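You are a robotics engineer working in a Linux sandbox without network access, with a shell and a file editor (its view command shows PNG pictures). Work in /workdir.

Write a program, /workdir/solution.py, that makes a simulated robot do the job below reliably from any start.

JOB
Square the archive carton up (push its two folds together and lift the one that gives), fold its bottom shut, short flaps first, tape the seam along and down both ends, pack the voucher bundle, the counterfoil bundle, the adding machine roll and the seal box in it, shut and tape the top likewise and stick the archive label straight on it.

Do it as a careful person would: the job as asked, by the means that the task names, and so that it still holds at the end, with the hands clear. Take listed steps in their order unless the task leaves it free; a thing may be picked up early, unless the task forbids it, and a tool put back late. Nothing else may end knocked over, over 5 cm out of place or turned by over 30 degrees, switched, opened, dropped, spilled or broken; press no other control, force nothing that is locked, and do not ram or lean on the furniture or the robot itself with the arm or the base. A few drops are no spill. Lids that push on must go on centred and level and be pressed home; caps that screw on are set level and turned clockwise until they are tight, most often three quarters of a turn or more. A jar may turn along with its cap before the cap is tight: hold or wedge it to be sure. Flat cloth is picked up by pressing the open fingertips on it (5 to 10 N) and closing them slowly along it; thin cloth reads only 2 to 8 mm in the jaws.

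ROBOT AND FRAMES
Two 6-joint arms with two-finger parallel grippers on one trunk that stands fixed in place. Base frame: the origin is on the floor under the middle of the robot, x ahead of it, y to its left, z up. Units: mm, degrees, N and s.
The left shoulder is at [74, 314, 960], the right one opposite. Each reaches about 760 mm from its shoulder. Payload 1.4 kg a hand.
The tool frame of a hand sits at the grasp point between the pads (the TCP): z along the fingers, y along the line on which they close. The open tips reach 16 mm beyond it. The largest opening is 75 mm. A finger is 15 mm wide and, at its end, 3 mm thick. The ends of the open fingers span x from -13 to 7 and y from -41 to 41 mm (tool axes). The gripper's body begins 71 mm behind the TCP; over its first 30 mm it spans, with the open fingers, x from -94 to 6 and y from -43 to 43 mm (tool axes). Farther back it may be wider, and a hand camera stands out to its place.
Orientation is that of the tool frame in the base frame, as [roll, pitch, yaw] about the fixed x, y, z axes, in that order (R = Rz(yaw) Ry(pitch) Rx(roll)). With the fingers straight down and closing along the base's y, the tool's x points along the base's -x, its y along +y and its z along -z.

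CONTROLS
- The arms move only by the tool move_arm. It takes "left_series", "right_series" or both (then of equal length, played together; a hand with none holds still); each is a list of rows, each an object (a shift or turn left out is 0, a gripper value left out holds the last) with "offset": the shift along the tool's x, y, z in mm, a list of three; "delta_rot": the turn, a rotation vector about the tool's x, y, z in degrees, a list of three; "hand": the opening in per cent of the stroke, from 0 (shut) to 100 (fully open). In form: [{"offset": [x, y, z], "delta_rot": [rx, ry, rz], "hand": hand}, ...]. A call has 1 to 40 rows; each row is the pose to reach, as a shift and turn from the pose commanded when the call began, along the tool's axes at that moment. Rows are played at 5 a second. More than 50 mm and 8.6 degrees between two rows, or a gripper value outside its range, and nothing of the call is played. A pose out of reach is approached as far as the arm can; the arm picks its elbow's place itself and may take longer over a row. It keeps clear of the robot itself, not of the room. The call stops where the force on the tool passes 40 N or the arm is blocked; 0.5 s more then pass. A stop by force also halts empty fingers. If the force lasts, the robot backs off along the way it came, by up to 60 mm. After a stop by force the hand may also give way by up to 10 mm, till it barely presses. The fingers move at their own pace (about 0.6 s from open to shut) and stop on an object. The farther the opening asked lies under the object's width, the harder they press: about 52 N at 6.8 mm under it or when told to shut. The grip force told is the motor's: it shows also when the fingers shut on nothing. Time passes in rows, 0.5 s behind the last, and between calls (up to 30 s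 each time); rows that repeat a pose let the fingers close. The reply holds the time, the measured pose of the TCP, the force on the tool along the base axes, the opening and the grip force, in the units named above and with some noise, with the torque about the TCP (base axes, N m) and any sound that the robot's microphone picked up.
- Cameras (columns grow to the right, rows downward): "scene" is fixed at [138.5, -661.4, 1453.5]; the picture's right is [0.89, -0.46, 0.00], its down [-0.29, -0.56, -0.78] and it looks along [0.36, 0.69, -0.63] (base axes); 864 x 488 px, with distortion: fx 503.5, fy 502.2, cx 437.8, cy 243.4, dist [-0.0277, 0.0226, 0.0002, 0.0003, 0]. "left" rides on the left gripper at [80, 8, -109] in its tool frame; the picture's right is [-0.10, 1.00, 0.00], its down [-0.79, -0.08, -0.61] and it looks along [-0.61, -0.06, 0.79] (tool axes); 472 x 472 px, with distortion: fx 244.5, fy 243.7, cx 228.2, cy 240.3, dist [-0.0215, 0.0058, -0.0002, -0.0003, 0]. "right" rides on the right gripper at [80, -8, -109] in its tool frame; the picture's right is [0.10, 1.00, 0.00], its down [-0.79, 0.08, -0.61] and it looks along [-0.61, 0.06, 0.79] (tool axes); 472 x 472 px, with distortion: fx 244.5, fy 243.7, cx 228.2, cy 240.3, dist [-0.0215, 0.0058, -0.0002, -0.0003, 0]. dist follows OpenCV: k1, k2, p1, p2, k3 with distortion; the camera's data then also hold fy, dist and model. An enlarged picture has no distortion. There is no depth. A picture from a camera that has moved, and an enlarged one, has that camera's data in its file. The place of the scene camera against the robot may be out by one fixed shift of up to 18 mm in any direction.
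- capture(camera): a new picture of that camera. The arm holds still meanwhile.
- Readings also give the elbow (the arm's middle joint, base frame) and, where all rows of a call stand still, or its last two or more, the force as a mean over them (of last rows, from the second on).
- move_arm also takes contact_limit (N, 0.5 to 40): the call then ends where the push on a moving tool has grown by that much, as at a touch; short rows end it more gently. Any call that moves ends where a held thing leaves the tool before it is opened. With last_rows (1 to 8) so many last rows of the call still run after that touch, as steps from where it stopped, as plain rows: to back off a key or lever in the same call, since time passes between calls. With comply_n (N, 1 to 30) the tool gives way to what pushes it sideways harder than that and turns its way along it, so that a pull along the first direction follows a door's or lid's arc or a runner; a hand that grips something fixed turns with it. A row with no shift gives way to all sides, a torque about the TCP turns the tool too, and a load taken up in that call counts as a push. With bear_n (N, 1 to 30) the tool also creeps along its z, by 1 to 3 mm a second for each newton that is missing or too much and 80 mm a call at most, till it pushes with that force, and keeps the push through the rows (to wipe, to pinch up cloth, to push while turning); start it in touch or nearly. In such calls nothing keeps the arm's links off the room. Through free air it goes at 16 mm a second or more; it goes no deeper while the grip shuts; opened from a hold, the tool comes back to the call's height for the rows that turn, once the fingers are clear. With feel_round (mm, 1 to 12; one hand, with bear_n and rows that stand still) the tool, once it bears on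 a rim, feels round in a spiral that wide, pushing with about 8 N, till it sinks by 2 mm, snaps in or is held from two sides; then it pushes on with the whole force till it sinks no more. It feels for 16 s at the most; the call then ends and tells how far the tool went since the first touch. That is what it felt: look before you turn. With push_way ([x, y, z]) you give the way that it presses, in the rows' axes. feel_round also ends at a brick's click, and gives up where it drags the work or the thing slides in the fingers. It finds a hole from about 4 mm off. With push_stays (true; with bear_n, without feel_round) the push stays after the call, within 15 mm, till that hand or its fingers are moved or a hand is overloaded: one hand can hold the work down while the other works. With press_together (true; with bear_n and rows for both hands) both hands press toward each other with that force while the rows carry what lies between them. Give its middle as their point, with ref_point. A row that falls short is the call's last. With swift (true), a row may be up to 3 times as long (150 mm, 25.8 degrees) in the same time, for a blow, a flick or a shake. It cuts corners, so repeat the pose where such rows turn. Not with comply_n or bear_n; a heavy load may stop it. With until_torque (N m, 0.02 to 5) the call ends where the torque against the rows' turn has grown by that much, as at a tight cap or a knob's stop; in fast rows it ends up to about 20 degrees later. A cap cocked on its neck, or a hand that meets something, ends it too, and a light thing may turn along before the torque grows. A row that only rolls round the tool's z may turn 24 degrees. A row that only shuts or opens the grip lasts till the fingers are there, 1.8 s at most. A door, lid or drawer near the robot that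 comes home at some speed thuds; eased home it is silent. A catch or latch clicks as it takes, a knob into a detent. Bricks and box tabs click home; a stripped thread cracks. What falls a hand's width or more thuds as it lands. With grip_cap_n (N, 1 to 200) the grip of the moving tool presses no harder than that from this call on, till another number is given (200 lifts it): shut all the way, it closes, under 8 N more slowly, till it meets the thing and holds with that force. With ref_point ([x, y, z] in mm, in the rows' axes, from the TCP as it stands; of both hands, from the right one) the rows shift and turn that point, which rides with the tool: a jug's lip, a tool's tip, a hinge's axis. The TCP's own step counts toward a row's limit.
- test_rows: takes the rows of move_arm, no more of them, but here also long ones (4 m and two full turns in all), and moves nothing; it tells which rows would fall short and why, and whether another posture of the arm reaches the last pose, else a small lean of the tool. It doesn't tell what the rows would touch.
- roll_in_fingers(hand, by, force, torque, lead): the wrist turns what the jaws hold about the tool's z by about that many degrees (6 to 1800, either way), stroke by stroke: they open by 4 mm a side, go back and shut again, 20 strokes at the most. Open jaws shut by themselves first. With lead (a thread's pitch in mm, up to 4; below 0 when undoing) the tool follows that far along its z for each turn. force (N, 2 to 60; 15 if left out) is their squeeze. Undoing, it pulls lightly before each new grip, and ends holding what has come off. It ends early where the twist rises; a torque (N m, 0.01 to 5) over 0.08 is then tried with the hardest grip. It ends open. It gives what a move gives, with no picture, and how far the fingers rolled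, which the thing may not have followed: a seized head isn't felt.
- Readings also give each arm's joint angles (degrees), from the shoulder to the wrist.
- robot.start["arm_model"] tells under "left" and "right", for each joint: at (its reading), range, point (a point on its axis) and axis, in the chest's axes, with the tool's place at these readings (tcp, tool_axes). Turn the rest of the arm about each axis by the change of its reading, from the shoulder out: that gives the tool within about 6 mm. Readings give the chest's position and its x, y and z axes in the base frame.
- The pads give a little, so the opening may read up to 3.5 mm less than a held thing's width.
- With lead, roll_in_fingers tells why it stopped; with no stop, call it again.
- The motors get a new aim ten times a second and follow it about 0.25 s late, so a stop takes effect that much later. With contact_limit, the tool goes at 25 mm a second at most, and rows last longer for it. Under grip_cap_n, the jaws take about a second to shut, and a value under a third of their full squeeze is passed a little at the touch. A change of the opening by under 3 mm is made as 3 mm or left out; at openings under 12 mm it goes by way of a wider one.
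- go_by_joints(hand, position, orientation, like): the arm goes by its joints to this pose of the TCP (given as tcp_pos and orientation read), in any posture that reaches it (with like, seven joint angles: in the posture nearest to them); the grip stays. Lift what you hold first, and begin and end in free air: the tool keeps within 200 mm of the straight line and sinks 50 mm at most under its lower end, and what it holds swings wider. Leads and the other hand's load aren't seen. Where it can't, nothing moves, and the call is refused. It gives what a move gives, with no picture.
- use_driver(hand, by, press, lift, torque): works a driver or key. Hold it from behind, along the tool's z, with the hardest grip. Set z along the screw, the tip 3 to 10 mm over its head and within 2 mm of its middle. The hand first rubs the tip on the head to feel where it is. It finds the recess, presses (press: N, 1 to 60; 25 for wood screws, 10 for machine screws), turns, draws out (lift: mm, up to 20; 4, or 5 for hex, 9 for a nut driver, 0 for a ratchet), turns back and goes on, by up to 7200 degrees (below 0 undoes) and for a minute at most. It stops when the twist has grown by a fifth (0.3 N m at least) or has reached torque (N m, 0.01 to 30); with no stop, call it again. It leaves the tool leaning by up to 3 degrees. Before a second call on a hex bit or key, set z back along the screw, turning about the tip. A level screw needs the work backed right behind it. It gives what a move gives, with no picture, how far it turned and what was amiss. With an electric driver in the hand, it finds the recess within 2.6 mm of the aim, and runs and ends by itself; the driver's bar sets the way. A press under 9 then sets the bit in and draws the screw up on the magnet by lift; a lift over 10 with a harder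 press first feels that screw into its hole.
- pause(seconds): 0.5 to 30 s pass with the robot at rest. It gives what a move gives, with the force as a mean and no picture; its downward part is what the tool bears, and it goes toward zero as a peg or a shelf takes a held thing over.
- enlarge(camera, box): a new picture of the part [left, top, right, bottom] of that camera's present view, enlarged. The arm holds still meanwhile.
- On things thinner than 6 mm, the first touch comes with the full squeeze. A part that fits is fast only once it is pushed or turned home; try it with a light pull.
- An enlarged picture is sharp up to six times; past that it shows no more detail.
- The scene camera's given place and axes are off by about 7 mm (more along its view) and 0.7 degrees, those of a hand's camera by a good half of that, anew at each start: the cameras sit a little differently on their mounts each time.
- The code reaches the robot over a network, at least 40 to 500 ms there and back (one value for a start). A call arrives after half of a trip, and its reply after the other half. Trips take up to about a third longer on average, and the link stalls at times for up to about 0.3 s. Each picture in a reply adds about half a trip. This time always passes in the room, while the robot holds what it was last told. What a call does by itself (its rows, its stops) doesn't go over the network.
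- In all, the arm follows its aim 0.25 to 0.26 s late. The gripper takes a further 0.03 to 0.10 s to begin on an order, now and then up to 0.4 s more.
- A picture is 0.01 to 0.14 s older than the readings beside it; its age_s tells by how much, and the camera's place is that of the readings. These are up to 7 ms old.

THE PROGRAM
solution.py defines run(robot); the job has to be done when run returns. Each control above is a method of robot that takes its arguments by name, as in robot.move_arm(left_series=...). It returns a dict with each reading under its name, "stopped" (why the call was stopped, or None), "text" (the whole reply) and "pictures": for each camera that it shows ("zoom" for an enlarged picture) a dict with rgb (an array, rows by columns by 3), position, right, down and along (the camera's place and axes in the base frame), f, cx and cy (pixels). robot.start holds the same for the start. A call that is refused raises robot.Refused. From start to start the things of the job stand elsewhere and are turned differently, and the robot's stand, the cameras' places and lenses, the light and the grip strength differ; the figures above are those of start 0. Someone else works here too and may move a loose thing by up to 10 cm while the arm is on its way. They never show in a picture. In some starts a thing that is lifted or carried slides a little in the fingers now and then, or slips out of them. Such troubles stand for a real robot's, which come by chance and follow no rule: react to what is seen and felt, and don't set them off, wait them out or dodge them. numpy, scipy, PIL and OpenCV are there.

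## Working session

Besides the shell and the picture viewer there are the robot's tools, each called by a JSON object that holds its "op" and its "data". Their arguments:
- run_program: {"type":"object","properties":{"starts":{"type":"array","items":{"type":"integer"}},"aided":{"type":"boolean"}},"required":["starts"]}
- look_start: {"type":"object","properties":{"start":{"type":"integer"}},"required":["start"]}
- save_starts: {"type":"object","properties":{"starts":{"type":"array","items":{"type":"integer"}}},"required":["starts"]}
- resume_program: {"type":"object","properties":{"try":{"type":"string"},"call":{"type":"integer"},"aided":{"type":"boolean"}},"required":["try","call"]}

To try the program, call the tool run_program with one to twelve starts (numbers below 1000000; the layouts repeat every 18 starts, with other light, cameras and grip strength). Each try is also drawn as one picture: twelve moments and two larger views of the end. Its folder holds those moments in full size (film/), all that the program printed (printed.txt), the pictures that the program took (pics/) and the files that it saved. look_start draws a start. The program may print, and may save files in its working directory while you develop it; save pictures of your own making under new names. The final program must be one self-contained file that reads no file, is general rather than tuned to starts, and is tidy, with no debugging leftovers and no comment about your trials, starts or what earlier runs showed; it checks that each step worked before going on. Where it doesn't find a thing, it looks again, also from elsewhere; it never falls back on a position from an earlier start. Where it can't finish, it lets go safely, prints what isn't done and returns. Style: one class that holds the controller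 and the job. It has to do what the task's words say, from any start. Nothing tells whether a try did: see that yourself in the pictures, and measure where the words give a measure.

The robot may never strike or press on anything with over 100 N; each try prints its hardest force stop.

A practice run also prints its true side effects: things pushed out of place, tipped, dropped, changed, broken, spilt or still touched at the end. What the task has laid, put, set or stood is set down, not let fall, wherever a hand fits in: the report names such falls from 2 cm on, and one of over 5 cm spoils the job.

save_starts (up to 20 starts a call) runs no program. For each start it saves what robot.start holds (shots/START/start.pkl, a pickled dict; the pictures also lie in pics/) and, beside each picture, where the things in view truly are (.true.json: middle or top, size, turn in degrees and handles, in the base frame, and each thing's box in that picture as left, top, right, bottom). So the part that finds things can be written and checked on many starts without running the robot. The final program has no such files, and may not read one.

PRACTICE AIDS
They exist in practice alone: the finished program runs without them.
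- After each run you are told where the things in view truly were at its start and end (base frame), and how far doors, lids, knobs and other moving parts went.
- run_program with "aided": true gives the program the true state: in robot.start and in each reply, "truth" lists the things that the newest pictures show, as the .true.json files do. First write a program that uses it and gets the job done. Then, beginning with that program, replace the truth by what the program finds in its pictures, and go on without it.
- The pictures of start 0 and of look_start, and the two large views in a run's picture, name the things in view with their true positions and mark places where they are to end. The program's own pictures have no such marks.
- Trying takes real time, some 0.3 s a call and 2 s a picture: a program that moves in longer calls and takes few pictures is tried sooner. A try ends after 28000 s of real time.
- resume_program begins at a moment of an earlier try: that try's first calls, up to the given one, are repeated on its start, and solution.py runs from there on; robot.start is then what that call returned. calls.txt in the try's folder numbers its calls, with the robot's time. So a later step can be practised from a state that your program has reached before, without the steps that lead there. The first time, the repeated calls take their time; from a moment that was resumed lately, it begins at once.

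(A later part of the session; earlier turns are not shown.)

```bash
cd /workdir; cat src/e_erect.py src/f_fold.py
```

```text
    # ------------------------------------------------------------------ squaring and turning the carton

    def find_carton(self, shapes, guess=None, hands=HANDS):
        return self.find('carton', shapes, self.places['carton'] if guess is None else guess, hands)

    def approach(self, ways, opening=SHUT, speed=60):
        """Travel to the first pose of each hand's way to the carton, then follow the rest of it."""
        self.travel(opening=opening, **{hand: way[0] for hand, way in ways.items()})
        self.move(**{hand: way[1:] for hand, way in ways.items()}, speed=speed)

    def press(self, push, **options):
        """Stay, and let the hands' pushes grow or fade."""
        self.move(**{hand: self.goal(hand) for hand in push}, push=push, **{'least': 3, **options})

    def slide_flat(self):
        """Slide the flat carton under two fingertips to where both of its folds can be reached."""
        start, end = self.places['carton'], self.places['flat']
        fingers = {'left': pose(leaning(-30, 20), (0, 60, 9), TIP), 'right': pose(leaning(30, 20), (0, -200, 12), TIP)}
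        self.approach(both(lambda hand: [shifted(start @ fingers[hand], z=up) for up in (45, 0)]))
        self.press(both(lambda hand: (0, 0, -7)))
        shifts = both(lambda hand: ((end - start) @ fingers[hand])[:3, 3])
        self.move(**both(lambda hand: [blend(start, end, t) @ fingers[hand] for t in (.25, .5, .75, 1)]), speed=50,
                  push=both(lambda hand: 2.5 * shifts[hand] / (np.linalg.norm(shifts[hand]) + 10) + (0, 0, -7)))
        self.press(FREE)
        self.move(**both(lambda hand: shifted(end @ fingers[hand], z=50)), speed=100)
        self.find_carton([FLAT_SHAPE], end)

    def push_folds(self):
        """Squeeze the two folds, lift the right one, and bend the walls past square so that they spring back to it."""
        flat = self.places['carton']
        axes = flat[:3, :3]

        def left(y, z):
            return flat @ pose(rot(x=-27) @ facing((.1, 0, -1), (-1, 0, 0)), (0, y, z), (3, 3, 15))

        def right(y, z, roll=0., lean=2., outward=.15, height=12.):
            return flat @ pose(rot(x=-lean) @ facing((outward, 0, -1), (-cos(roll), -sin(roll), 0)), (0, y, z),
                               (-(2 + height) * sin(roll), (3 + .29 * height) * cos(roll), 14 - height))

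        def arc(angle):
            return right(-106 - 153 * cos(angle), 6 + 153 * sin(angle), np.interp(angle, (35, 70), (0, 85)),
                         np.interp(angle, (60, 85, 110, 150), (2, 14, 14, 0)), .15 + angle / 400,
                         np.interp(angle, (14, 45, 90), (11, 16, 20)))

        self.approach({'left': [left(128, z) for z in (70, 20, 0)], 'right': [right(-276, z) for z in (80, 30, 12)]})
        self.move(left(116, 0), right(-263, 12), speed=25, hold=3,
                  push={'left': axes @ (0, -5, -1), 'right': axes @ (0, 5, 0)})
        self.move(right=right(-258, 47), speed=25)
        self.press({'left': axes @ (0, -26, -1), 'right': axes @ (0, 26, -2)}, least=10)
        if self.where('right')[2, 3] < right(-258, 35)[2, 3]:
            raise RuntimeError('the fold does not give')
        for first, last, across, down in ((14, 25, 14, 4), (25, 40, 9, 4), (40, 70, 6, 8), (70, 88, 3.5, 14)):
            self.move(self.goal('left'), [arc(angle) for angle in np.linspace(first, last, 4)[1:]], speed=70,
                      push={'left': axes @ (0, -.6 * across, -1), 'right': axes @ (0, across, -down)})
        self.move([left(130, 12), left(150, 70), left(290, 200)], push=FREE)
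        for first, last, across, down in ((88, 100, 1, 13), (100, 115, 0, 7), (115, 132, 0, 6)):
            self.move(right=[arc(angle) for angle in np.linspace(first, last, 4)[1:]], speed=70,
                      push={'right': axes @ (0, across, -down)})
        self.call('pause', seconds=6)
        self.move(right=[arc(115), arc(100), shifted(arc(90), 0, -30, 30)], speed=80, push=FREE)

    def square_up(self):
        self.find_carton([FLAT_SHAPE])
        for _ in range(3):
            if (apart(self.places['carton'], self.places['flat']) > (8, 3)).any():
                self.slide_flat()
        self.push_folds()
        self.find_carton([lying(tube_shape())], shifted(self.places['carton'], z=LYING - DESK))

    def upend(self, height):
        """Lift the lying carton by its upper flap and stand it on its far end, at the place of work."""
        carton, work, length = self.places['carton'], self.places['work'], height - DESK + 105

        def way(hand, side, slant):
            def pinch(place, tilt, yaw=0.):
                along, aside = vec(cos(tilt), 0, -sin(tilt)), vec(0, SIDE[hand], 0)
                return pose(rot(z=yaw) @ facing(cos(slant) * along - sin(slant) * aside, aside), place)

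            def arc(tilt, up):
                return apply(work, (151 * sin(tilt) - length * cos(tilt) - 76, side,
                                    DESK + length * sin(tilt) + 151 * cos(tilt) + up))

            start, yaw = apply(carton, (-105, side, 80)), yaw_of(carton)
            lifted = [pinch([*(start + (arc(70, 0) - start) * part)[:2], arc(tilt, 22)[2]], tilt, yaw * (1 - part))
                      for tilt, part in ((12, 0), (30, .25), (50, .6), (70, 1))]
            lowered = [pinch(arc(tilt, up), min(tilt, 85)) for tilt, up in ((78, 0), (84, -2), (90, -2))]
            return [backed(pinch(start, 12, yaw), 45), pinch(start, 12, yaw)] + lifted + lowered

        del self.obstacles['carton']
        options = [(hand, SIDE[hand] * side, slant) for side in (40, 70, 0) for hand in HANDS for slant in (30, 15, 45)]
        hand, side, slant = self.best(options, lambda option: self.strain(option[0], way(*option), 10, 34))
        poses = way(hand, side, slant)
        self.add_obstacle('carton', carton, ((-121, -115, -77), (height - DESK, 115, 79)))
        self.approach({hand: poses[:2]}, {hand: 34}, 80)
        if self.grip(hand, 0) < .8:
            raise RuntimeError('the fingers missed the flap')
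        self.move(**{hand: poses[2:6]}, speed=80, spin=30)
        self.move(**{hand: poses[6:]}, speed=35, spin=20)
        self.grip(hand, 22)
        self.move(**{hand: backed(poses[-1], 50)}, speed=80)

    def stand_tube(self):
        self.upend(ON_FLAPS)
        self.find_carton([tube_shape()], shifted(self.places['work'], z=ON_FLAPS))

    def tumble(self):
        """Clamp the carton by its end walls and lay it down with its open end toward the robot."""
        carton = self.places['carton']

        def clamp(hand, x, z, turn, out=0.):
            pitch = 55 - turn * (hand == 'left')
            slant = min(24, np.degrees(np.arcsin(.22 / cos(pitch)))) if hand == 'left' else 23
            inward, along = vec(0, -SIDE[hand], 0), vec(sin(pitch), 0, -cos(pitch))
            return carton @ pose(facing(cos(slant) * inward + sin(slant) * along, along),
                                 (x, SIDE[hand] * (112 + out), z + DESK - ON_FLAPS), (-2, 0, 14))

        self.approach(both(lambda hand: [clamp(hand, -58, 130, 0, out) for out in (25, 1)]), {'left': 46, 'right': 0})
        self.press(both(lambda hand: carton[:3, :3] @ (0, -10 * SIDE[hand], .5)), least=4)
        way = ((0, -58, 18), (20, -48, 18), (45, -11, 18), (70, 14, 18), (84, 14, 12), (84, 14, 0), (86, 14, -3))
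        self.move(**both(lambda hand: [clamp(hand, x, 130 * cos(turn) + 134 * sin(turn) + up, turn)
                                       for turn, x, up in way]), speed=70, spin=25, least=2)
        self.move(**both(lambda hand: clamp(hand, 14, 134, 86)), push=FREE, least=3)
        self.move(**both(lambda hand: clamp(hand, 14, 142, 80, 20)))
        self.find_carton([lying(tube_shape(bottom=(90, 90)))], carton @ frame(26, 0, LYING - ON_FLAPS))

    def stand_box(self):
        self.upend(UPRIGHT)
        self.find_carton([tube_shape(bottom=(90, 90))], shifted(self.places['work'], z=UPRIGHT))

    def swivel(self, yaw, shape):
        """Turn the standing carton about its middle with two fingers that push its walls opposite ways."""
        carton = self.places['carton']
        turn = yaw - yaw_of(carton)
        fingers = ({'left': (leaning(-75, 36, -15), (77, 80), (1, 0)), 'right': (leaning(15, 30), (-77, -85), (-1, 0))}
                   if turn > 0 else
                   {'left': (leaning(-60, 28, -25), (55, 113), (0, 1)),
                    'right': (leaning(15, 22, 15), (-55, -113), (0, -1))})

        def finger(hand, angle, out, up=0):
            rotation, place, normal = fingers[hand]
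            tool, normal = pose(rotation, (*place, LID - 28), TIP), vec(*normal, 0)
            edges = apply(tool, FINGER_EDGES)
            inside = ((edges - (*place, 0)) @ normal)[edges[:, 2] < LID].min()
            return carton @ frame(z=up, yaw=angle) @ shifted(tool, *normal * (out - inside))

        self.approach(both(lambda hand: [finger(hand, 0, *at) for at in ((22, 60), (18, 0), (3, 0))]), speed=100)
        self.move(**both(lambda hand: [finger(hand, angle, 0) for angle in np.linspace(0, turn + 4 * np.sign(turn), 7)]),
                  speed=60)
        self.move(**both(lambda hand: [finger(hand, turn, 20), finger(hand, turn, 30, 70)]))
        self.find_carton([shape], carton @ frame(yaw=turn))

    # ------------------------------------------------------------------ folding and packing

    def on_short_flap(self, hand, angle):
        """The pose of a fingertip on a short flap that is folded so far, and the push that holds it there."""
        carton, side = self.places['carton'], SIDE[hand]
        outward = vec(0, side * cos(angle), sin(angle))
        place = vec(-2, side * (111.5 - 58 * sin(angle)), 41.7 + 58 * cos(angle)) + 2.5 * outward
        lean = np.interp(angle, (100, 150), (38, 14))
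        tool = pose(facing((.03, -side * sin(lean), -cos(lean)), (0, side, 0)), place,
                    (np.interp(angle, (60, 100), (0, 5)), 0, 14))
        return carton @ tool, carton[:3, :3] @ outward * -np.interp(angle, (0, 40, 100, 120), (1.5, 6.4, 6.4, 3.5))

    def fold_short_flaps(self, over):
        """Fold both short flaps; the hands named bend theirs far over, so that it stays down, and let go."""
        def fold(hands, angles, **options):
            for first, last in zip(angles, angles[1:]):
                self.move(**{hand: [self.on_short_flap(hand, a)[0] for a in np.linspace(first, last, 4)[1:]]
                             for hand in hands}, speed=50,
                          push={hand: self.on_short_flap(hand, last)[1] for hand in hands}, **options)

        def away(hand, angle, y, z):
            return shifted(self.on_short_flap(hand, angle)[0], *self.places['carton'][:3, :3] @ (0, SIDE[hand] * y, z))

        self.approach(both(lambda hand: [away(hand, 0, y, 0) for y in (30, 0)]))
        fold(HANDS, (0, 20, 45, 70, 92))
        fold(over, (92, 122, 142))
        fold(over, (142, 160), hold=10)
        self.move(**{hand: [away(hand, angle, 0, 0) for angle in (140, 120, 100, 80, 55)] + [away(hand, 55, 50, 55)]
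                     for hand in over}, speed=100, push=FREE)

    def on_long_flap(self, hand, angle):
        """The pose of a finger whose slanting back rides on a long flap's edge, and its push: left on the near one."""
        side, late = SIDE[hand], max(0, angle - 50) / 40
        tip = 76 * vec(sin(min(angle, 50)), cos(min(angle, 50))) - ((26, 15) if hand == 'left' else (22, 18))
        tip += (vec(52, 2) - tip) * late
        rotation = (facing((0, -sin(50), -cos(50)), (-1, 0, 0)) if hand == 'left' else
                    rot(y=-35) @ facing((0, sin(50), -cos(50)), (0, -1, 0)))
        push = (side * np.interp(angle, (0, 20, 50, 90), (2, 3, 3, 0)), 0,
                -np.interp(angle, (0, 20, 50, 70, 90), (2, 3.5, 4, 6, 11)))
        place = (side * (tip[0] - 76), side * (11 * late - 9) - 5, 45.7 + tip[1])
        return self.places['carton'] @ pose(rotation, place, TIP), self.places['carton'][:3, :3] @ push

    def plough(self, hands, angles):
        """Fold these hands' long flaps through the angles."""
        if angles[0] == 0:
            self.approach({hand: [shifted(self.on_long_flap(hand, 0)[0], -10 * SIDE[hand], 0, 22),
                                  self.on_long_flap(hand, 0)[0]] for hand in hands})
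        for first, last in zip(angles, angles[1:]):
            self.move(**{hand: [self.on_long_flap(hand, a)[0] for a in ((first + last) / 2, last)] for hand in hands},
                      speed=50, push={hand: self.on_long_flap(hand, last)[1] for hand in hands})

    def leave_long_flaps(self):
        self.call('pause', seconds=3)
        self.move(**both(lambda hand: [self.on_long_flap(hand, angle)[0] for angle in (70, 50, 35)]
                         + [shifted(self.on_long_flap(hand, 35)[0], 0, 60 * SIDE[hand], 40)]), speed=100, push=FREE)

    def fold_bottom(self):
        self.fold_short_flaps(HANDS)
        self.find_carton([tube_shape((90, 0))])
        self.plough(HANDS, (0, 15, 32, 50, 70, 90))
        self.leave_long_flaps()
        if self.find_carton([tube_shape((90, 50)), tube_shape((90, 5))]):
            raise RuntimeError('the long flaps stay up')

    def fold_top(self):
        """The goods leave room to bend only the right short flap over, so the far long flap traps the left one."""
        self.fold_short_flaps(['right'])
        self.plough(['right'], (0, 15, 32, 50))
        held = self.goal('left')
        self.move([shifted(held, 0, 5, 15), shifted(held, 0, 30, 70)], push=FREE)
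        self.plough(['left'], (0, 15, 32, 50))
        self.plough(HANDS, (50, 70, 90))
        self.leave_long_flaps()
        if self.find_carton([tube_shape((90, angle), (90, 90)) for angle in (48, 5)]):
            raise RuntimeError('the long flaps stay up')

    def hover(self, name, hand, shape, turn, grasp, opening, height=65):
        """Go above a thing and look again till it is seen to lie there; returns the pose that takes it."""
        for _ in range(4):
            before = self.places[name]
            self.travel(opening={hand: opening}, **{hand: backed(grasp(before), height)})
            self.find(name, [shape], before, [hand], turn, [self.capture(hand)] + self.enlarge(before[:3, 3], 300))
            if (apart(self.where(hand), backed(grasp(self.places[name]), height)) < (12, 10)).all():
                return grasp(self.places[name])
        raise RuntimeError(f'the {name} does not stay in its place')

    def pack_good(self, name, x, y, off, lean, floor):
        """Set a good down in the carton at (x, y), floor above its bottom, gripped off its middle and leaning."""
        (length, width, height), arm, carton = GOODS[name][0], self.arms['left'], self.places['carton']
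        opening = min(75, width + 16)

        def grasp(p):
            if length == width:
                p = frame(*p[:3, 3], 90)
            options = [p @ frame(yaw=yaw) @ pose(np.diag([1., -1, -1]), (-off, 0, height - 3)) for yaw in (0, 180)]
            wrists = [self.posture('left', option) for option in options]
            tool = self.true_pose('left', min(wrists, key=lambda item: item[1].sum() + abs(item[0][5]) / 20)[0])
            lowest = apply(tool, [(0, side * opening / 2, 16) for side in (-1, 1)])[:, 2].min()
            return shifted(tool, z=max(0, BOARD + 1 - lowest))

        def inside(up):
            low = floor + height - 3 + width / 2 * sin(abs(lean)) + 7 + DESK - UPRIGHT
            return carton @ pose(rot(y=-lean) @ rot(z=90) @ np.diag([1., -1, -1]),
                                 (x - min(up, 80) * sin(lean) / cos(lean), y, low + up))

        tool = self.hover(name, 'left', good_shape(*GOODS[name]), 90 * (length != width), grasp, opening)
        self.move([backed(tool, 40), tool], speed=80)
        if abs(self.grip('left', 0, 14) - width + 1) > 6:
            raise RuntimeError(f'the fingers missed the {name}')
        del self.obstacles[name]
        arm.weight, arm.load = 1, vec(*[(off + end * (length - width) / 2, 0, height / 2, width * .6) for end in (-1, 1)])
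        self.move(backed(tool, 65), speed=100)
        self.travel(inside(190 - floor))
        self.move([inside(up) for up in (150 - floor, 110, 70, 40, 10)], speed=120)
        self.move(inside(0), speed=40)
        self.grip('left', arm.opening + 9, 200)
        arm.weight, arm.load = 0, np.zeros((0, 4))
        self.move([inside(up) for up in (25, 70, 110, 160 - floor)], speed=150)

    def pack(self):
        voucher, counterfoil, roll, seal = GOODS
        self.pack_good(voucher, 33, 5, 10, 10, 0)
        self.pack_good(counterfoil, -25, 5, 10, -6, 0)
        self.pack_good(roll, 31, 12, 0, 8, 28)
        self.pack_good(seal, -25, 8, 0, -5, 24)
        self.find_carton([tube_shape(bottom=(90, 90))])
```

```bash
cd /workdir; cat src/g_tape.py src/z_tail.py; cat dev/wrap.py dev/dry2.py dev/off.py dev/build.sh; cat solution.py
```

```text
    # ------------------------------------------------------------------ taping and labelling

    def take_gun(self):
        arm = self.arms['right']
        tool = self.hover('gun', 'right', GUN_SHAPE, 25, lambda p: p @ GUN_GRASP, 42, 75)
        self.move(right=[backed(tool, 40), tool], speed=80)
        if not 17 < self.grip('right', 0) < 26:
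            raise RuntimeError('the fingers missed the tape gun')
        to_tool = inverse(GUN_GRASP)
        arm.weight, arm.weight_at, arm.contact = 3.9, apply(to_tool, (-125, 45, 0)), to_tool[:3, 3]
        self.move(right=[shifted(tool, z=40), turned(shifted(tool, -10, 0, 130), (0, -25, 0))], speed=100)
        arm.load = np.c_[apply(to_tool, GUN_BALLS[:, :3]), GUN_BALLS[:, 3]]
        del self.obstacles['gun']

    def put_gun_back(self):
        arm, tool = self.arms['right'], self.places['gun'] @ GUN_GRASP
        self.travel(right=turned(shifted(tool, -10, 0, 130), (0, -25, 0)))
        self.move(right=[shifted(tool, z=40), shifted(tool, z=12)], speed=100)
        self.move(right=shifted(tool, z=-1), speed=30)
        arm.weight, arm.load, arm.contact = 0, np.zeros((0, 4)), vec(0, 0, 12)
        self.move(right=tool, least=3)
        self.grip('right', 42)
        self.move(right=backed(tool, 75))
        self.add_obstacle('gun', self.places['gun'], corners(GUN_SHAPE))

    def lay_tape(self):
        """Roll the tape up the right end, along the seam and down the left end, while the left hand holds the flaps."""
        lid = self.places['carton'] @ frame(z=LID)
        axes, wall, top, end = lid[:3, :3], 1, 2, 122

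        def gun(y, z, lean):
            return lid @ pose(rot(x=-lean) @ facing((-1, 0, 0), (0, 0, -1)), (0, y, z)) @ GUN_GRASP

        def roll(y, z, lean, push=(0, 0), on=None, firm=True):
            if firm:
                self.firm('right', None if on is None else axes[:, on])
            self.move(right=gun(y, z, lean), speed=40, spin=20, least=3, push={'right': axes @ (0, *push)})
            return (inverse(lid) @ self.where('right') @ inverse(GUN_GRASP))[1:3, 3]

        def straddle(z):
            return lid @ pose(leaning(-90, 48), (0, 40, z), (4, 0, 14))

        def aside(z):
            return lid @ pose(leaning(-152, 48, -75), (58, 40, z), TIP)

        self.travel(right=gun(-165, -18, -8))
        self.travel(straddle(75), opening={'left': 60})
        self.move(straddle(32), speed=60, push={'left': (0, 0, -3)})
        self.move(straddle(2), speed=40, push={'left': (0, 0, -15)})
        self.add_obstacle('carton', lid, ((-78, -115, DESK - lid[2, 3]), (78, 115, 0)))

        roll(-end - 18, -46, -8)
        roll(-end - 10, -46, -8)
        roll(-end, -46, -8, (1.5, 0))
        lid = lid @ frame(y=np.clip(roll(-end, -45, -8, (5.5, 0), wall)[0] + end, -10, 10))
        for z in (-32, -19, -6):
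            roll(-end, z, -8, (5.5, 0), wall)
        roll(-end, -4, -8, (.5, 0), firm=False)
        roll(-end - 2, 18, -4, firm=False)
        roll(-105.5, 19, 0)
        roll(-104.5, 12.5, 0, (0, -1.5))
        roll(-103.5, 12.5, 0, (0, -6), top)
        for y in (-72, -42, -12):
            roll(y, 12.5, 0, (1, -6), top)

        self.move([shifted(self.goal('left'), *axes @ (20, 20, 30)), aside(25)], push=FREE, opening=SHUT)
        self.move(aside(1), speed=50, push={'left': (0, 0, -2)})
        self.press({'left': (0, 0, -15)})
        for y, lean in ((18, 3), (48, 8), (76, 18), (88, 32), (95, 47), (101, 47), (105.5, 47)):
            roll(y, 12.5, lean, (0, -5.5), top)
        roll(107.5, 12.5, 47, (0, -1), firm=False)
        for out in (0, 6, 12, 18):
            if roll(end + out, -2, 47, (0, -.5), firm=False)[1] < 0:
                break
        roll(end + 2, -8, 47, (-2, 0), firm=False)
        for z, lean in ((-10, 47), (-22, 49), (-34, 52), (-46, 52)):
            roll(end + 2, z, lean, (-6, 0), wall)
        self.heard = ''
        roll(end + 2, -46, 38, (-3, 0), wall)
        roll(end + 4, -46, 30, (-1, 0), wall)
        roll(end + 30, -30, 30, firm=False)
        roll(end + 40, 40, 30)
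        self.move([aside(16), shifted(aside(70), y=40)], push=FREE)

    def tape(self, bottom):
        """Turn the carton so that both hands reach the seam, and tape it."""
        self.swivel(59, tube_shape((90, 50), bottom))
        self.take_gun()
        self.lay_tape()
        self.put_gun_back()
        if self.find_carton([tube_shape((90, angle), bottom) for angle in (90, 50)]):
            raise RuntimeError('the tape does not hold the flaps')

    def tape_bottom(self):
        self.tape((0, 0))
        self.swivel(0, tube_shape((90, 90)))

    def tape_top(self):
        self.tape((90, 90))

    def stick_label(self):
        """Take the label by its free end, let it hang, and lay it along the seam from its far end on."""
        lid = self.places['carton'] @ frame(z=LID)

        def laying(y, z):
            return lid @ pose(leaning(-90, 60, -90), (0, y, z))

        tool = self.hover('label', 'right', LABEL_SHAPE, 10,
                          lambda p: p @ pose(leaning(0, 45, -90), (-55, 0, -2), (0, 0, 4)), 22, 60)
        self.move(right=[backed(tool, 35), tool], speed=50)
        self.grip('right', 0)
        del self.obstacles['label']
        self.move(right=[shifted(tool, z=20), shifted(tool, 8, 0, 70), shifted(tool, 8, 0, 130)], speed=50)
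        self.travel(right=laying(27, 110))
        self.move(right=[laying(*at) for at in ((27, 74), (38, 58), (48, 38), (55, 18), (57, 9))], speed=30)
        self.move(right=laying(57, 16), opening={'right': 11}, least=3)
        self.move(right=laying(85, 22), speed=20)
        self.move(right=laying(85, 70), speed=60)
        self.travel(right=self.viewpoint('right', lid[:3, 3], 330, 0))
        self.travel(lid @ pose(leaning(-95, 22), (0, -42, 40), TIP))
        for y in (-42, 0, 42):
            self.move([lid @ pose(leaning(-95, 22), (0, y, z), TIP) for z in (12, 0)], speed=60)
            self.press({'left': (0, 0, -7)})
            self.move(lid @ pose(leaning(-95, 22), (0, y, 14), TIP), speed=60, push=FREE)
        self.find('label', [LABEL_SHAPE], lid @ frame(z=2, yaw=90), HANDS, 20)

    # ------------------------------------------------------------------ the job

    def steps(self):
        return (('look round', self.look_round), ('square the carton up', self.square_up),
                ('stand it on its top', self.stand_tube), ('fold its bottom shut', self.fold_bottom),
                ('tape its bottom', self.tape_bottom), ('lay it down', self.tumble),
                ('stand it upright', self.stand_box), ('pack the goods', self.pack),
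                ('fold its top shut', self.fold_top), ('tape its top', self.tape_top),
                ('stick the label on', self.stick_label))

def run(robot):
    CartonJob(robot).run()
"""dev wrapper: logging, truth, saved pictures, resume"""
import sys,os,pickle,copy,time,traceback
sys.path.insert(0,'/workdir/dev')
from job import *
from PIL import Image
np.set_printoptions(suppress=True,linewidth=170,precision=1)
class Dev(CartonJob):
    def __init__(s,robot,resume=None):
        s.n=0; s.t=0; s.truth={}; s.logf=open('log.txt','w'); s.shots=[]; s.hist={}; s.t0=time.time()
        if resume:
            d=pickle.load(open(f'/workdir/runs/{resume[0]}/state.pkl','rb'))
            s.__dict__.update(d[resume[1]]); s.hist={k:v for k,v in d.items() if k<=resume[1]}; s.robot=robot; s.note(robot.start)
        else: super().__init__(robot)
    def log(s,*a): print(f'[{s.n} t={s.t:.0f} w={time.time()-s.t0:.0f}]',*a,file=s.logf,flush=True)
    def mark(s,tag=''):
        s.hist[s.n]=copy.deepcopy({k:v for k,v in s.__dict__.items() if k not in('robot','logf','hist','shots','t0')}); s.log('MARK',tag)
        pickle.dump(s.hist,open('state.pkl','wb'))
    def close(s):
        s.mark('END'); pickle.dump(s.shots,open('shots.pkl','wb'))
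    def note(s,r):
        super().note(r); s.t=r.get('time',s.t)
        for t in r.get('truth') or []: s.truth[t['name'].replace('archive carton ','')]=dict(t,n=s.n)
    def call(s,name,**kw):
        s.n+=1
        try: r=super().call(name,**kw)
        except Exception as e: s.n-=1; s.log('REFUSED',name,e); raise
        extra=[l for l in r['text'].split('\n') if not l.startswith(('left_','right_','time','chest','left joints','right joints','taken')) and 'times; it has' not in l and not l.startswith('stops so far')]
        if r['stopped'] or extra: s.log(name,'STOP' if r['stopped'] else '',extra or r['stopped'])
        return r
    def read_picture(s,camera,picture):
        p=super().read_picture(camera,picture); p.n=s.n; p.truth=copy.deepcopy(s.truth); s.shots.append(p); return p
    def status(s,tag='',hs=HANDS):
        for h in ([hs] if isinstance(hs,str) else hs):
            a=s.arms[h]; s.log(tag,h[0],'p',s.where(h)[:3,3],'lag',s.goal(h)[:3,3]-s.where(h)[:3,3],round(apart(s.goal(h),s.where(h))[1],1),'F',a.force,'op',a.opening)
    def angles(s,tag=''):
        t=s.truth.get('archive carton',{})
        s.log(tag,'carton',t.get('centre'),t.get('yaw'),t.get('tilt'),t.get('n'),' '.join(k.replace(' flap','').replace(' bottom','B').replace(' top','T').replace(' wall','W')+'=%d'%v['now']+('' if v['n']==s.n else '?') for k,v in sorted(s.truth.items()) if 'now' in v and 'drawer' not in k))
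class Fake:
    """dry run: perfect arms, blank pictures"""
    class Refused(Exception): pass
    def __init__(s,start=16):
        s.start=pickle.load(open(f'/workdir/shots/{start}/start.pkl','rb')); s.pics=s.start['pictures']; s.k=CartonJob(s); s.t=0
        s.q=both(lambda h:s.k.arms[h].q); s.op=both(lambda h:75.); s.cmd=both(lambda h:s.k.arms[h].command)
        s.told=both(lambda h:s.k.read_picture(h,s.pics[h]).told)
        for a in s.k.arms.values(): a.flex=0
    def rep(s):
        r={'stopped':None,'text':'time','time':s.t,'pictures':{}}
        for h in HANDS: r.update({h+'_tcp_pos':0,h+'_joint angles':np.insert(s.q[h],2,0),h+'_wrist_force':[0,0,0],h+'_opening':s.op[h]})
        return r
    def move_arm(s,**kw):
        for h in HANDS:
            if h+'_series' in kw:
                prev=M0=s.cmd[h]; n=len(kw[h+'_series']); assert n<=40
                for row in kw[h+'_series']:
                    cur=M0@pose(rot(*row['delta_rot']),row['offset']); g=apart(prev,cur); prev=cur; assert g[0]<=50 and g[1]<=8.6,g
                    s.q[h]=s.k.inverse_kinematics(h,cur,s.q[h])[0]; s.op[h]=row.get('hand',s.op[h]/.75)*.75
                s.cmd[h]=cur
        s.t+=n/5+.8
        return s.rep()
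    def go_by_joints(s,hand,position,orientation,like):
        s.cmd[hand]=pose(Rotation.from_euler('xyz',orientation,degrees=True).as_matrix(),position); return s.rep()
    def pause(s,seconds): s.t+=seconds; return s.rep()
    def capture(s,camera):
        C=s.k.read_pose(camera,s.q[camera])@s.told[camera]; s.t+=.5
        return {'stopped':None,'text':'taken','pictures':{camera:dict(s.pics[camera],position=C[:3,3],right=C[:3,0],down=C[:3,1],along=C[:3,2])}}
    def enlarge(s,camera,box): s.t+=.5; return {'stopped':None,'text':'taken','pictures':{'zoom':s.pics[camera]}}
"""dry run over layouts: no vision, reports misses and clearances per step"""
from off import *
import json
def layout(i):
    T={}
    for f in glob.glob(f'/workdir/shots/{i}/pics/*.true.json'):
        d=json.load(open(f)); d=d if isinstance(d,list) else d.get('things',d)
        for t in d: T[t['name']]=t
    T.setdefault('archive carton',dict(centre=[530,140],yaw=-90)); return T
FOOT={0:675,1:672,3:608,4:704,5:656,7:665,8:625,9:660,13:622,14:607,15:714,16:648}
class Dry(CartonJob):
    def __init__(s,i):
        super().__init__(Fake(i)); s.T=layout(i); s.i=i; s.rep={}; s.step=''
        for a in s.arms.values(): a.flex=0
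    def tp(s,n,z,d=90): return frame(*s.T[n]['centre'][:2],z,s.T[n]['yaw']+d)
    def survey(s):
        s.add_obstacle('deck', frame(), ((-150, -500, 600), (150, 500, 890)))
        s.travel(vec(*SURVEY[-1]),vec(*SURVEY[-1]),SHUT); return [None]*20
    def calibrate(s,shots): return LEAFLET
    def level(s,*a): pass
    def capture(s,h): return None
    def enlarge(s,*a): return []
    def locate(s,shots,shape,guess,*a):
        if shape is LABEL_SHAPE: return s.tp('archive label',840),1
        if shape is LEAFLET_SHAPE: return pose(LEAFLET[:3,:3],(FOOT.get(s.i,s.T['archive label']['centre'][0]+240)+80,-100,880)),1
        n=[n for n,g in GOODS.items() if shape[0][1]==g[1]][0]; return s.tp(n,762,90*(n=='seal box')),1
    def search(s,shots,shapes,guess,turn):
        if shapes[0] is FLAT_SHAPE and 'carton' not in s.places: guess=s.tp('archive carton',750)
        return 1,0,guess
    def grip(s,hand,opening,cap=200):
        super().grip(hand,opening,cap); f=sys._getframe(1)
        if opening==0: s.robot.op[hand]=s.arms[hand].opening=f.f_locals.get('width',{'take_gun':21}.get(f.f_code.co_name,3))
        return s.arms[hand].opening
    def worst(s,key,v,info):
        f=sys._getframe(2)
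        while f.f_code.co_name in('move','press','approach','roll','play','plan','travel','fold','<dictcomp>'): f=f.f_back
        k=(f.f_code.co_name,key)
        if v>s.rep.get(k,(-1e9,))[0]: s.rep[k]=(v,info,f.f_lineno)
    def plan(s,ways,*a):
        rows=super().plan(ways,*a)
        for h in rows: s.worst('turn '+h[0],apart(s.true_pose(h,rows[h][-1]),ways[h][-1])[1],'')
        return rows
    def play(s,rows,**o):
        for i in range(1,len(next(iter(rows.values()))),2):
            B=both(lambda h:s.balls(h,rows[h][i] if h in rows else s.arms[h].goal_q)); O=s.obstacles
            for h in rows:
                for n in O:
                    s.obstacles={n:O[n]}; b=B[h]
                    if n in('carton','desk','label') or n=='gun' and h=='right' or n in GOODS and s.step=='pack' or 'board' in n and s.step in('pack','tape_bottom','tape_top'): b=b[2*len(FINGER)+(n=='carton')*len(PALM):]
                    s.worst(h[0]+' hits '+n.split()[0],-s.clearance(b),'')
            s.obstacles={}; s.worst('arms',-s.clearance(B['left'][16:],B['right']),''); s.obstacles=O
        super().play(rows,**o)
for i in map(int,sys.argv[1:]):
    c=Dry(i); t=time.time()
    for name,step in c.steps():
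        c.step=step.__name__
        try: step()
        except RuntimeError as e:
            f=traceback.extract_tb(e.__traceback__); print('  FAIL',name,e,[(x.name,x.lineno) for x in f[1:3]])
            a=c.arms['right']; a.weight=0; a.load=np.zeros((0,4)); c.obstacles.pop('carton',0); c.obstacles['carton']=(frame(0,0,0),vec(1,1,1))
    print(i,'t %.0f cpu %.0f'%(c.robot.t,time.time()-t),'flat',c.places['flat'][:2,3].round(),'work',c.places['work'][:2,3].round(),' | '.join('%s %s %.0f'%(*k,v[0]) for k,v in c.rep.items() if v[0]>(4 if 'turn' in k[1] else -2)))
"""offline helpers"""
import sys,glob; sys.path.insert(0,'/workdir/dev')
from wrap import *
SURV={int(f.split('start')[1]):f for f in glob.glob('/workdir/runs/07[34]_start*')}
class NoRobot:
    start=None
def load(run):
    if isinstance(run,int): run=SURV[run]
    elif not run.startswith('/'): run='/workdir/runs/'+run
    c=CartonJob.__new__(CartonJob); h=pickle.load(open(run+'/state.pkl','rb')); c.__dict__.update(h[max(h)]); c.hist=h
    return c,pickle.load(open(run+'/shots.pkl','rb'))
def show(ims,cols=2,out='/workdir/sheet.png',w=None):
    if w: ims=[cv2.resize(i,(w,int(i.shape[0]*w/i.shape[1])),interpolation=cv2.INTER_AREA) for i in ims]
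    ims=[np.dstack([i]*3) if i.ndim==2 else i for i in ims]
    H=max(i.shape[0] for i in ims); W=max(i.shape[1] for i in ims)
    ims=[np.pad(i,((0,H-i.shape[0]),(0,W-i.shape[1]),(0,0))) for i in ims]
    while len(ims)%cols: ims.append(ims[0]*0)
    cv2.imwrite(out,np.vstack([np.hstack(ims[i:i+cols]) for i in range(0,len(ims),cols)])[:,:,::-1].astype(np.uint8))
def draw(shot,pts,k=1,col=(255,0,255),im=None,gamma=.7):
    if im is None: im=cv2.resize((255*(shot.rgb/255.)**gamma).astype(np.uint8),None,fx=k,fy=k,interpolation=cv2.INTER_CUBIC)
    for u in project(shot,np.reshape(pts,(-1,3))):
        if abs(u).max()<2000: cv2.circle(im,(int(round(u[0]*k+(k-1)/2)),int(round(u[1]*k+(k-1)/2))),1,col,-1)
    return im
#!/bin/bash
cat /workdir/src/[a-z]_*.py > /workdir/dev/job.py
import sys
sys.path.insert(0,'/workdir/dev')
from wrap import *
def run(robot):
    c=Dev(robot); cap=c.capture
    def capture(h):
        c.status('view',h); return cap(h)
    try:
        c.capture=capture; c.survey(); del c.capture
    finally: c.close()
```

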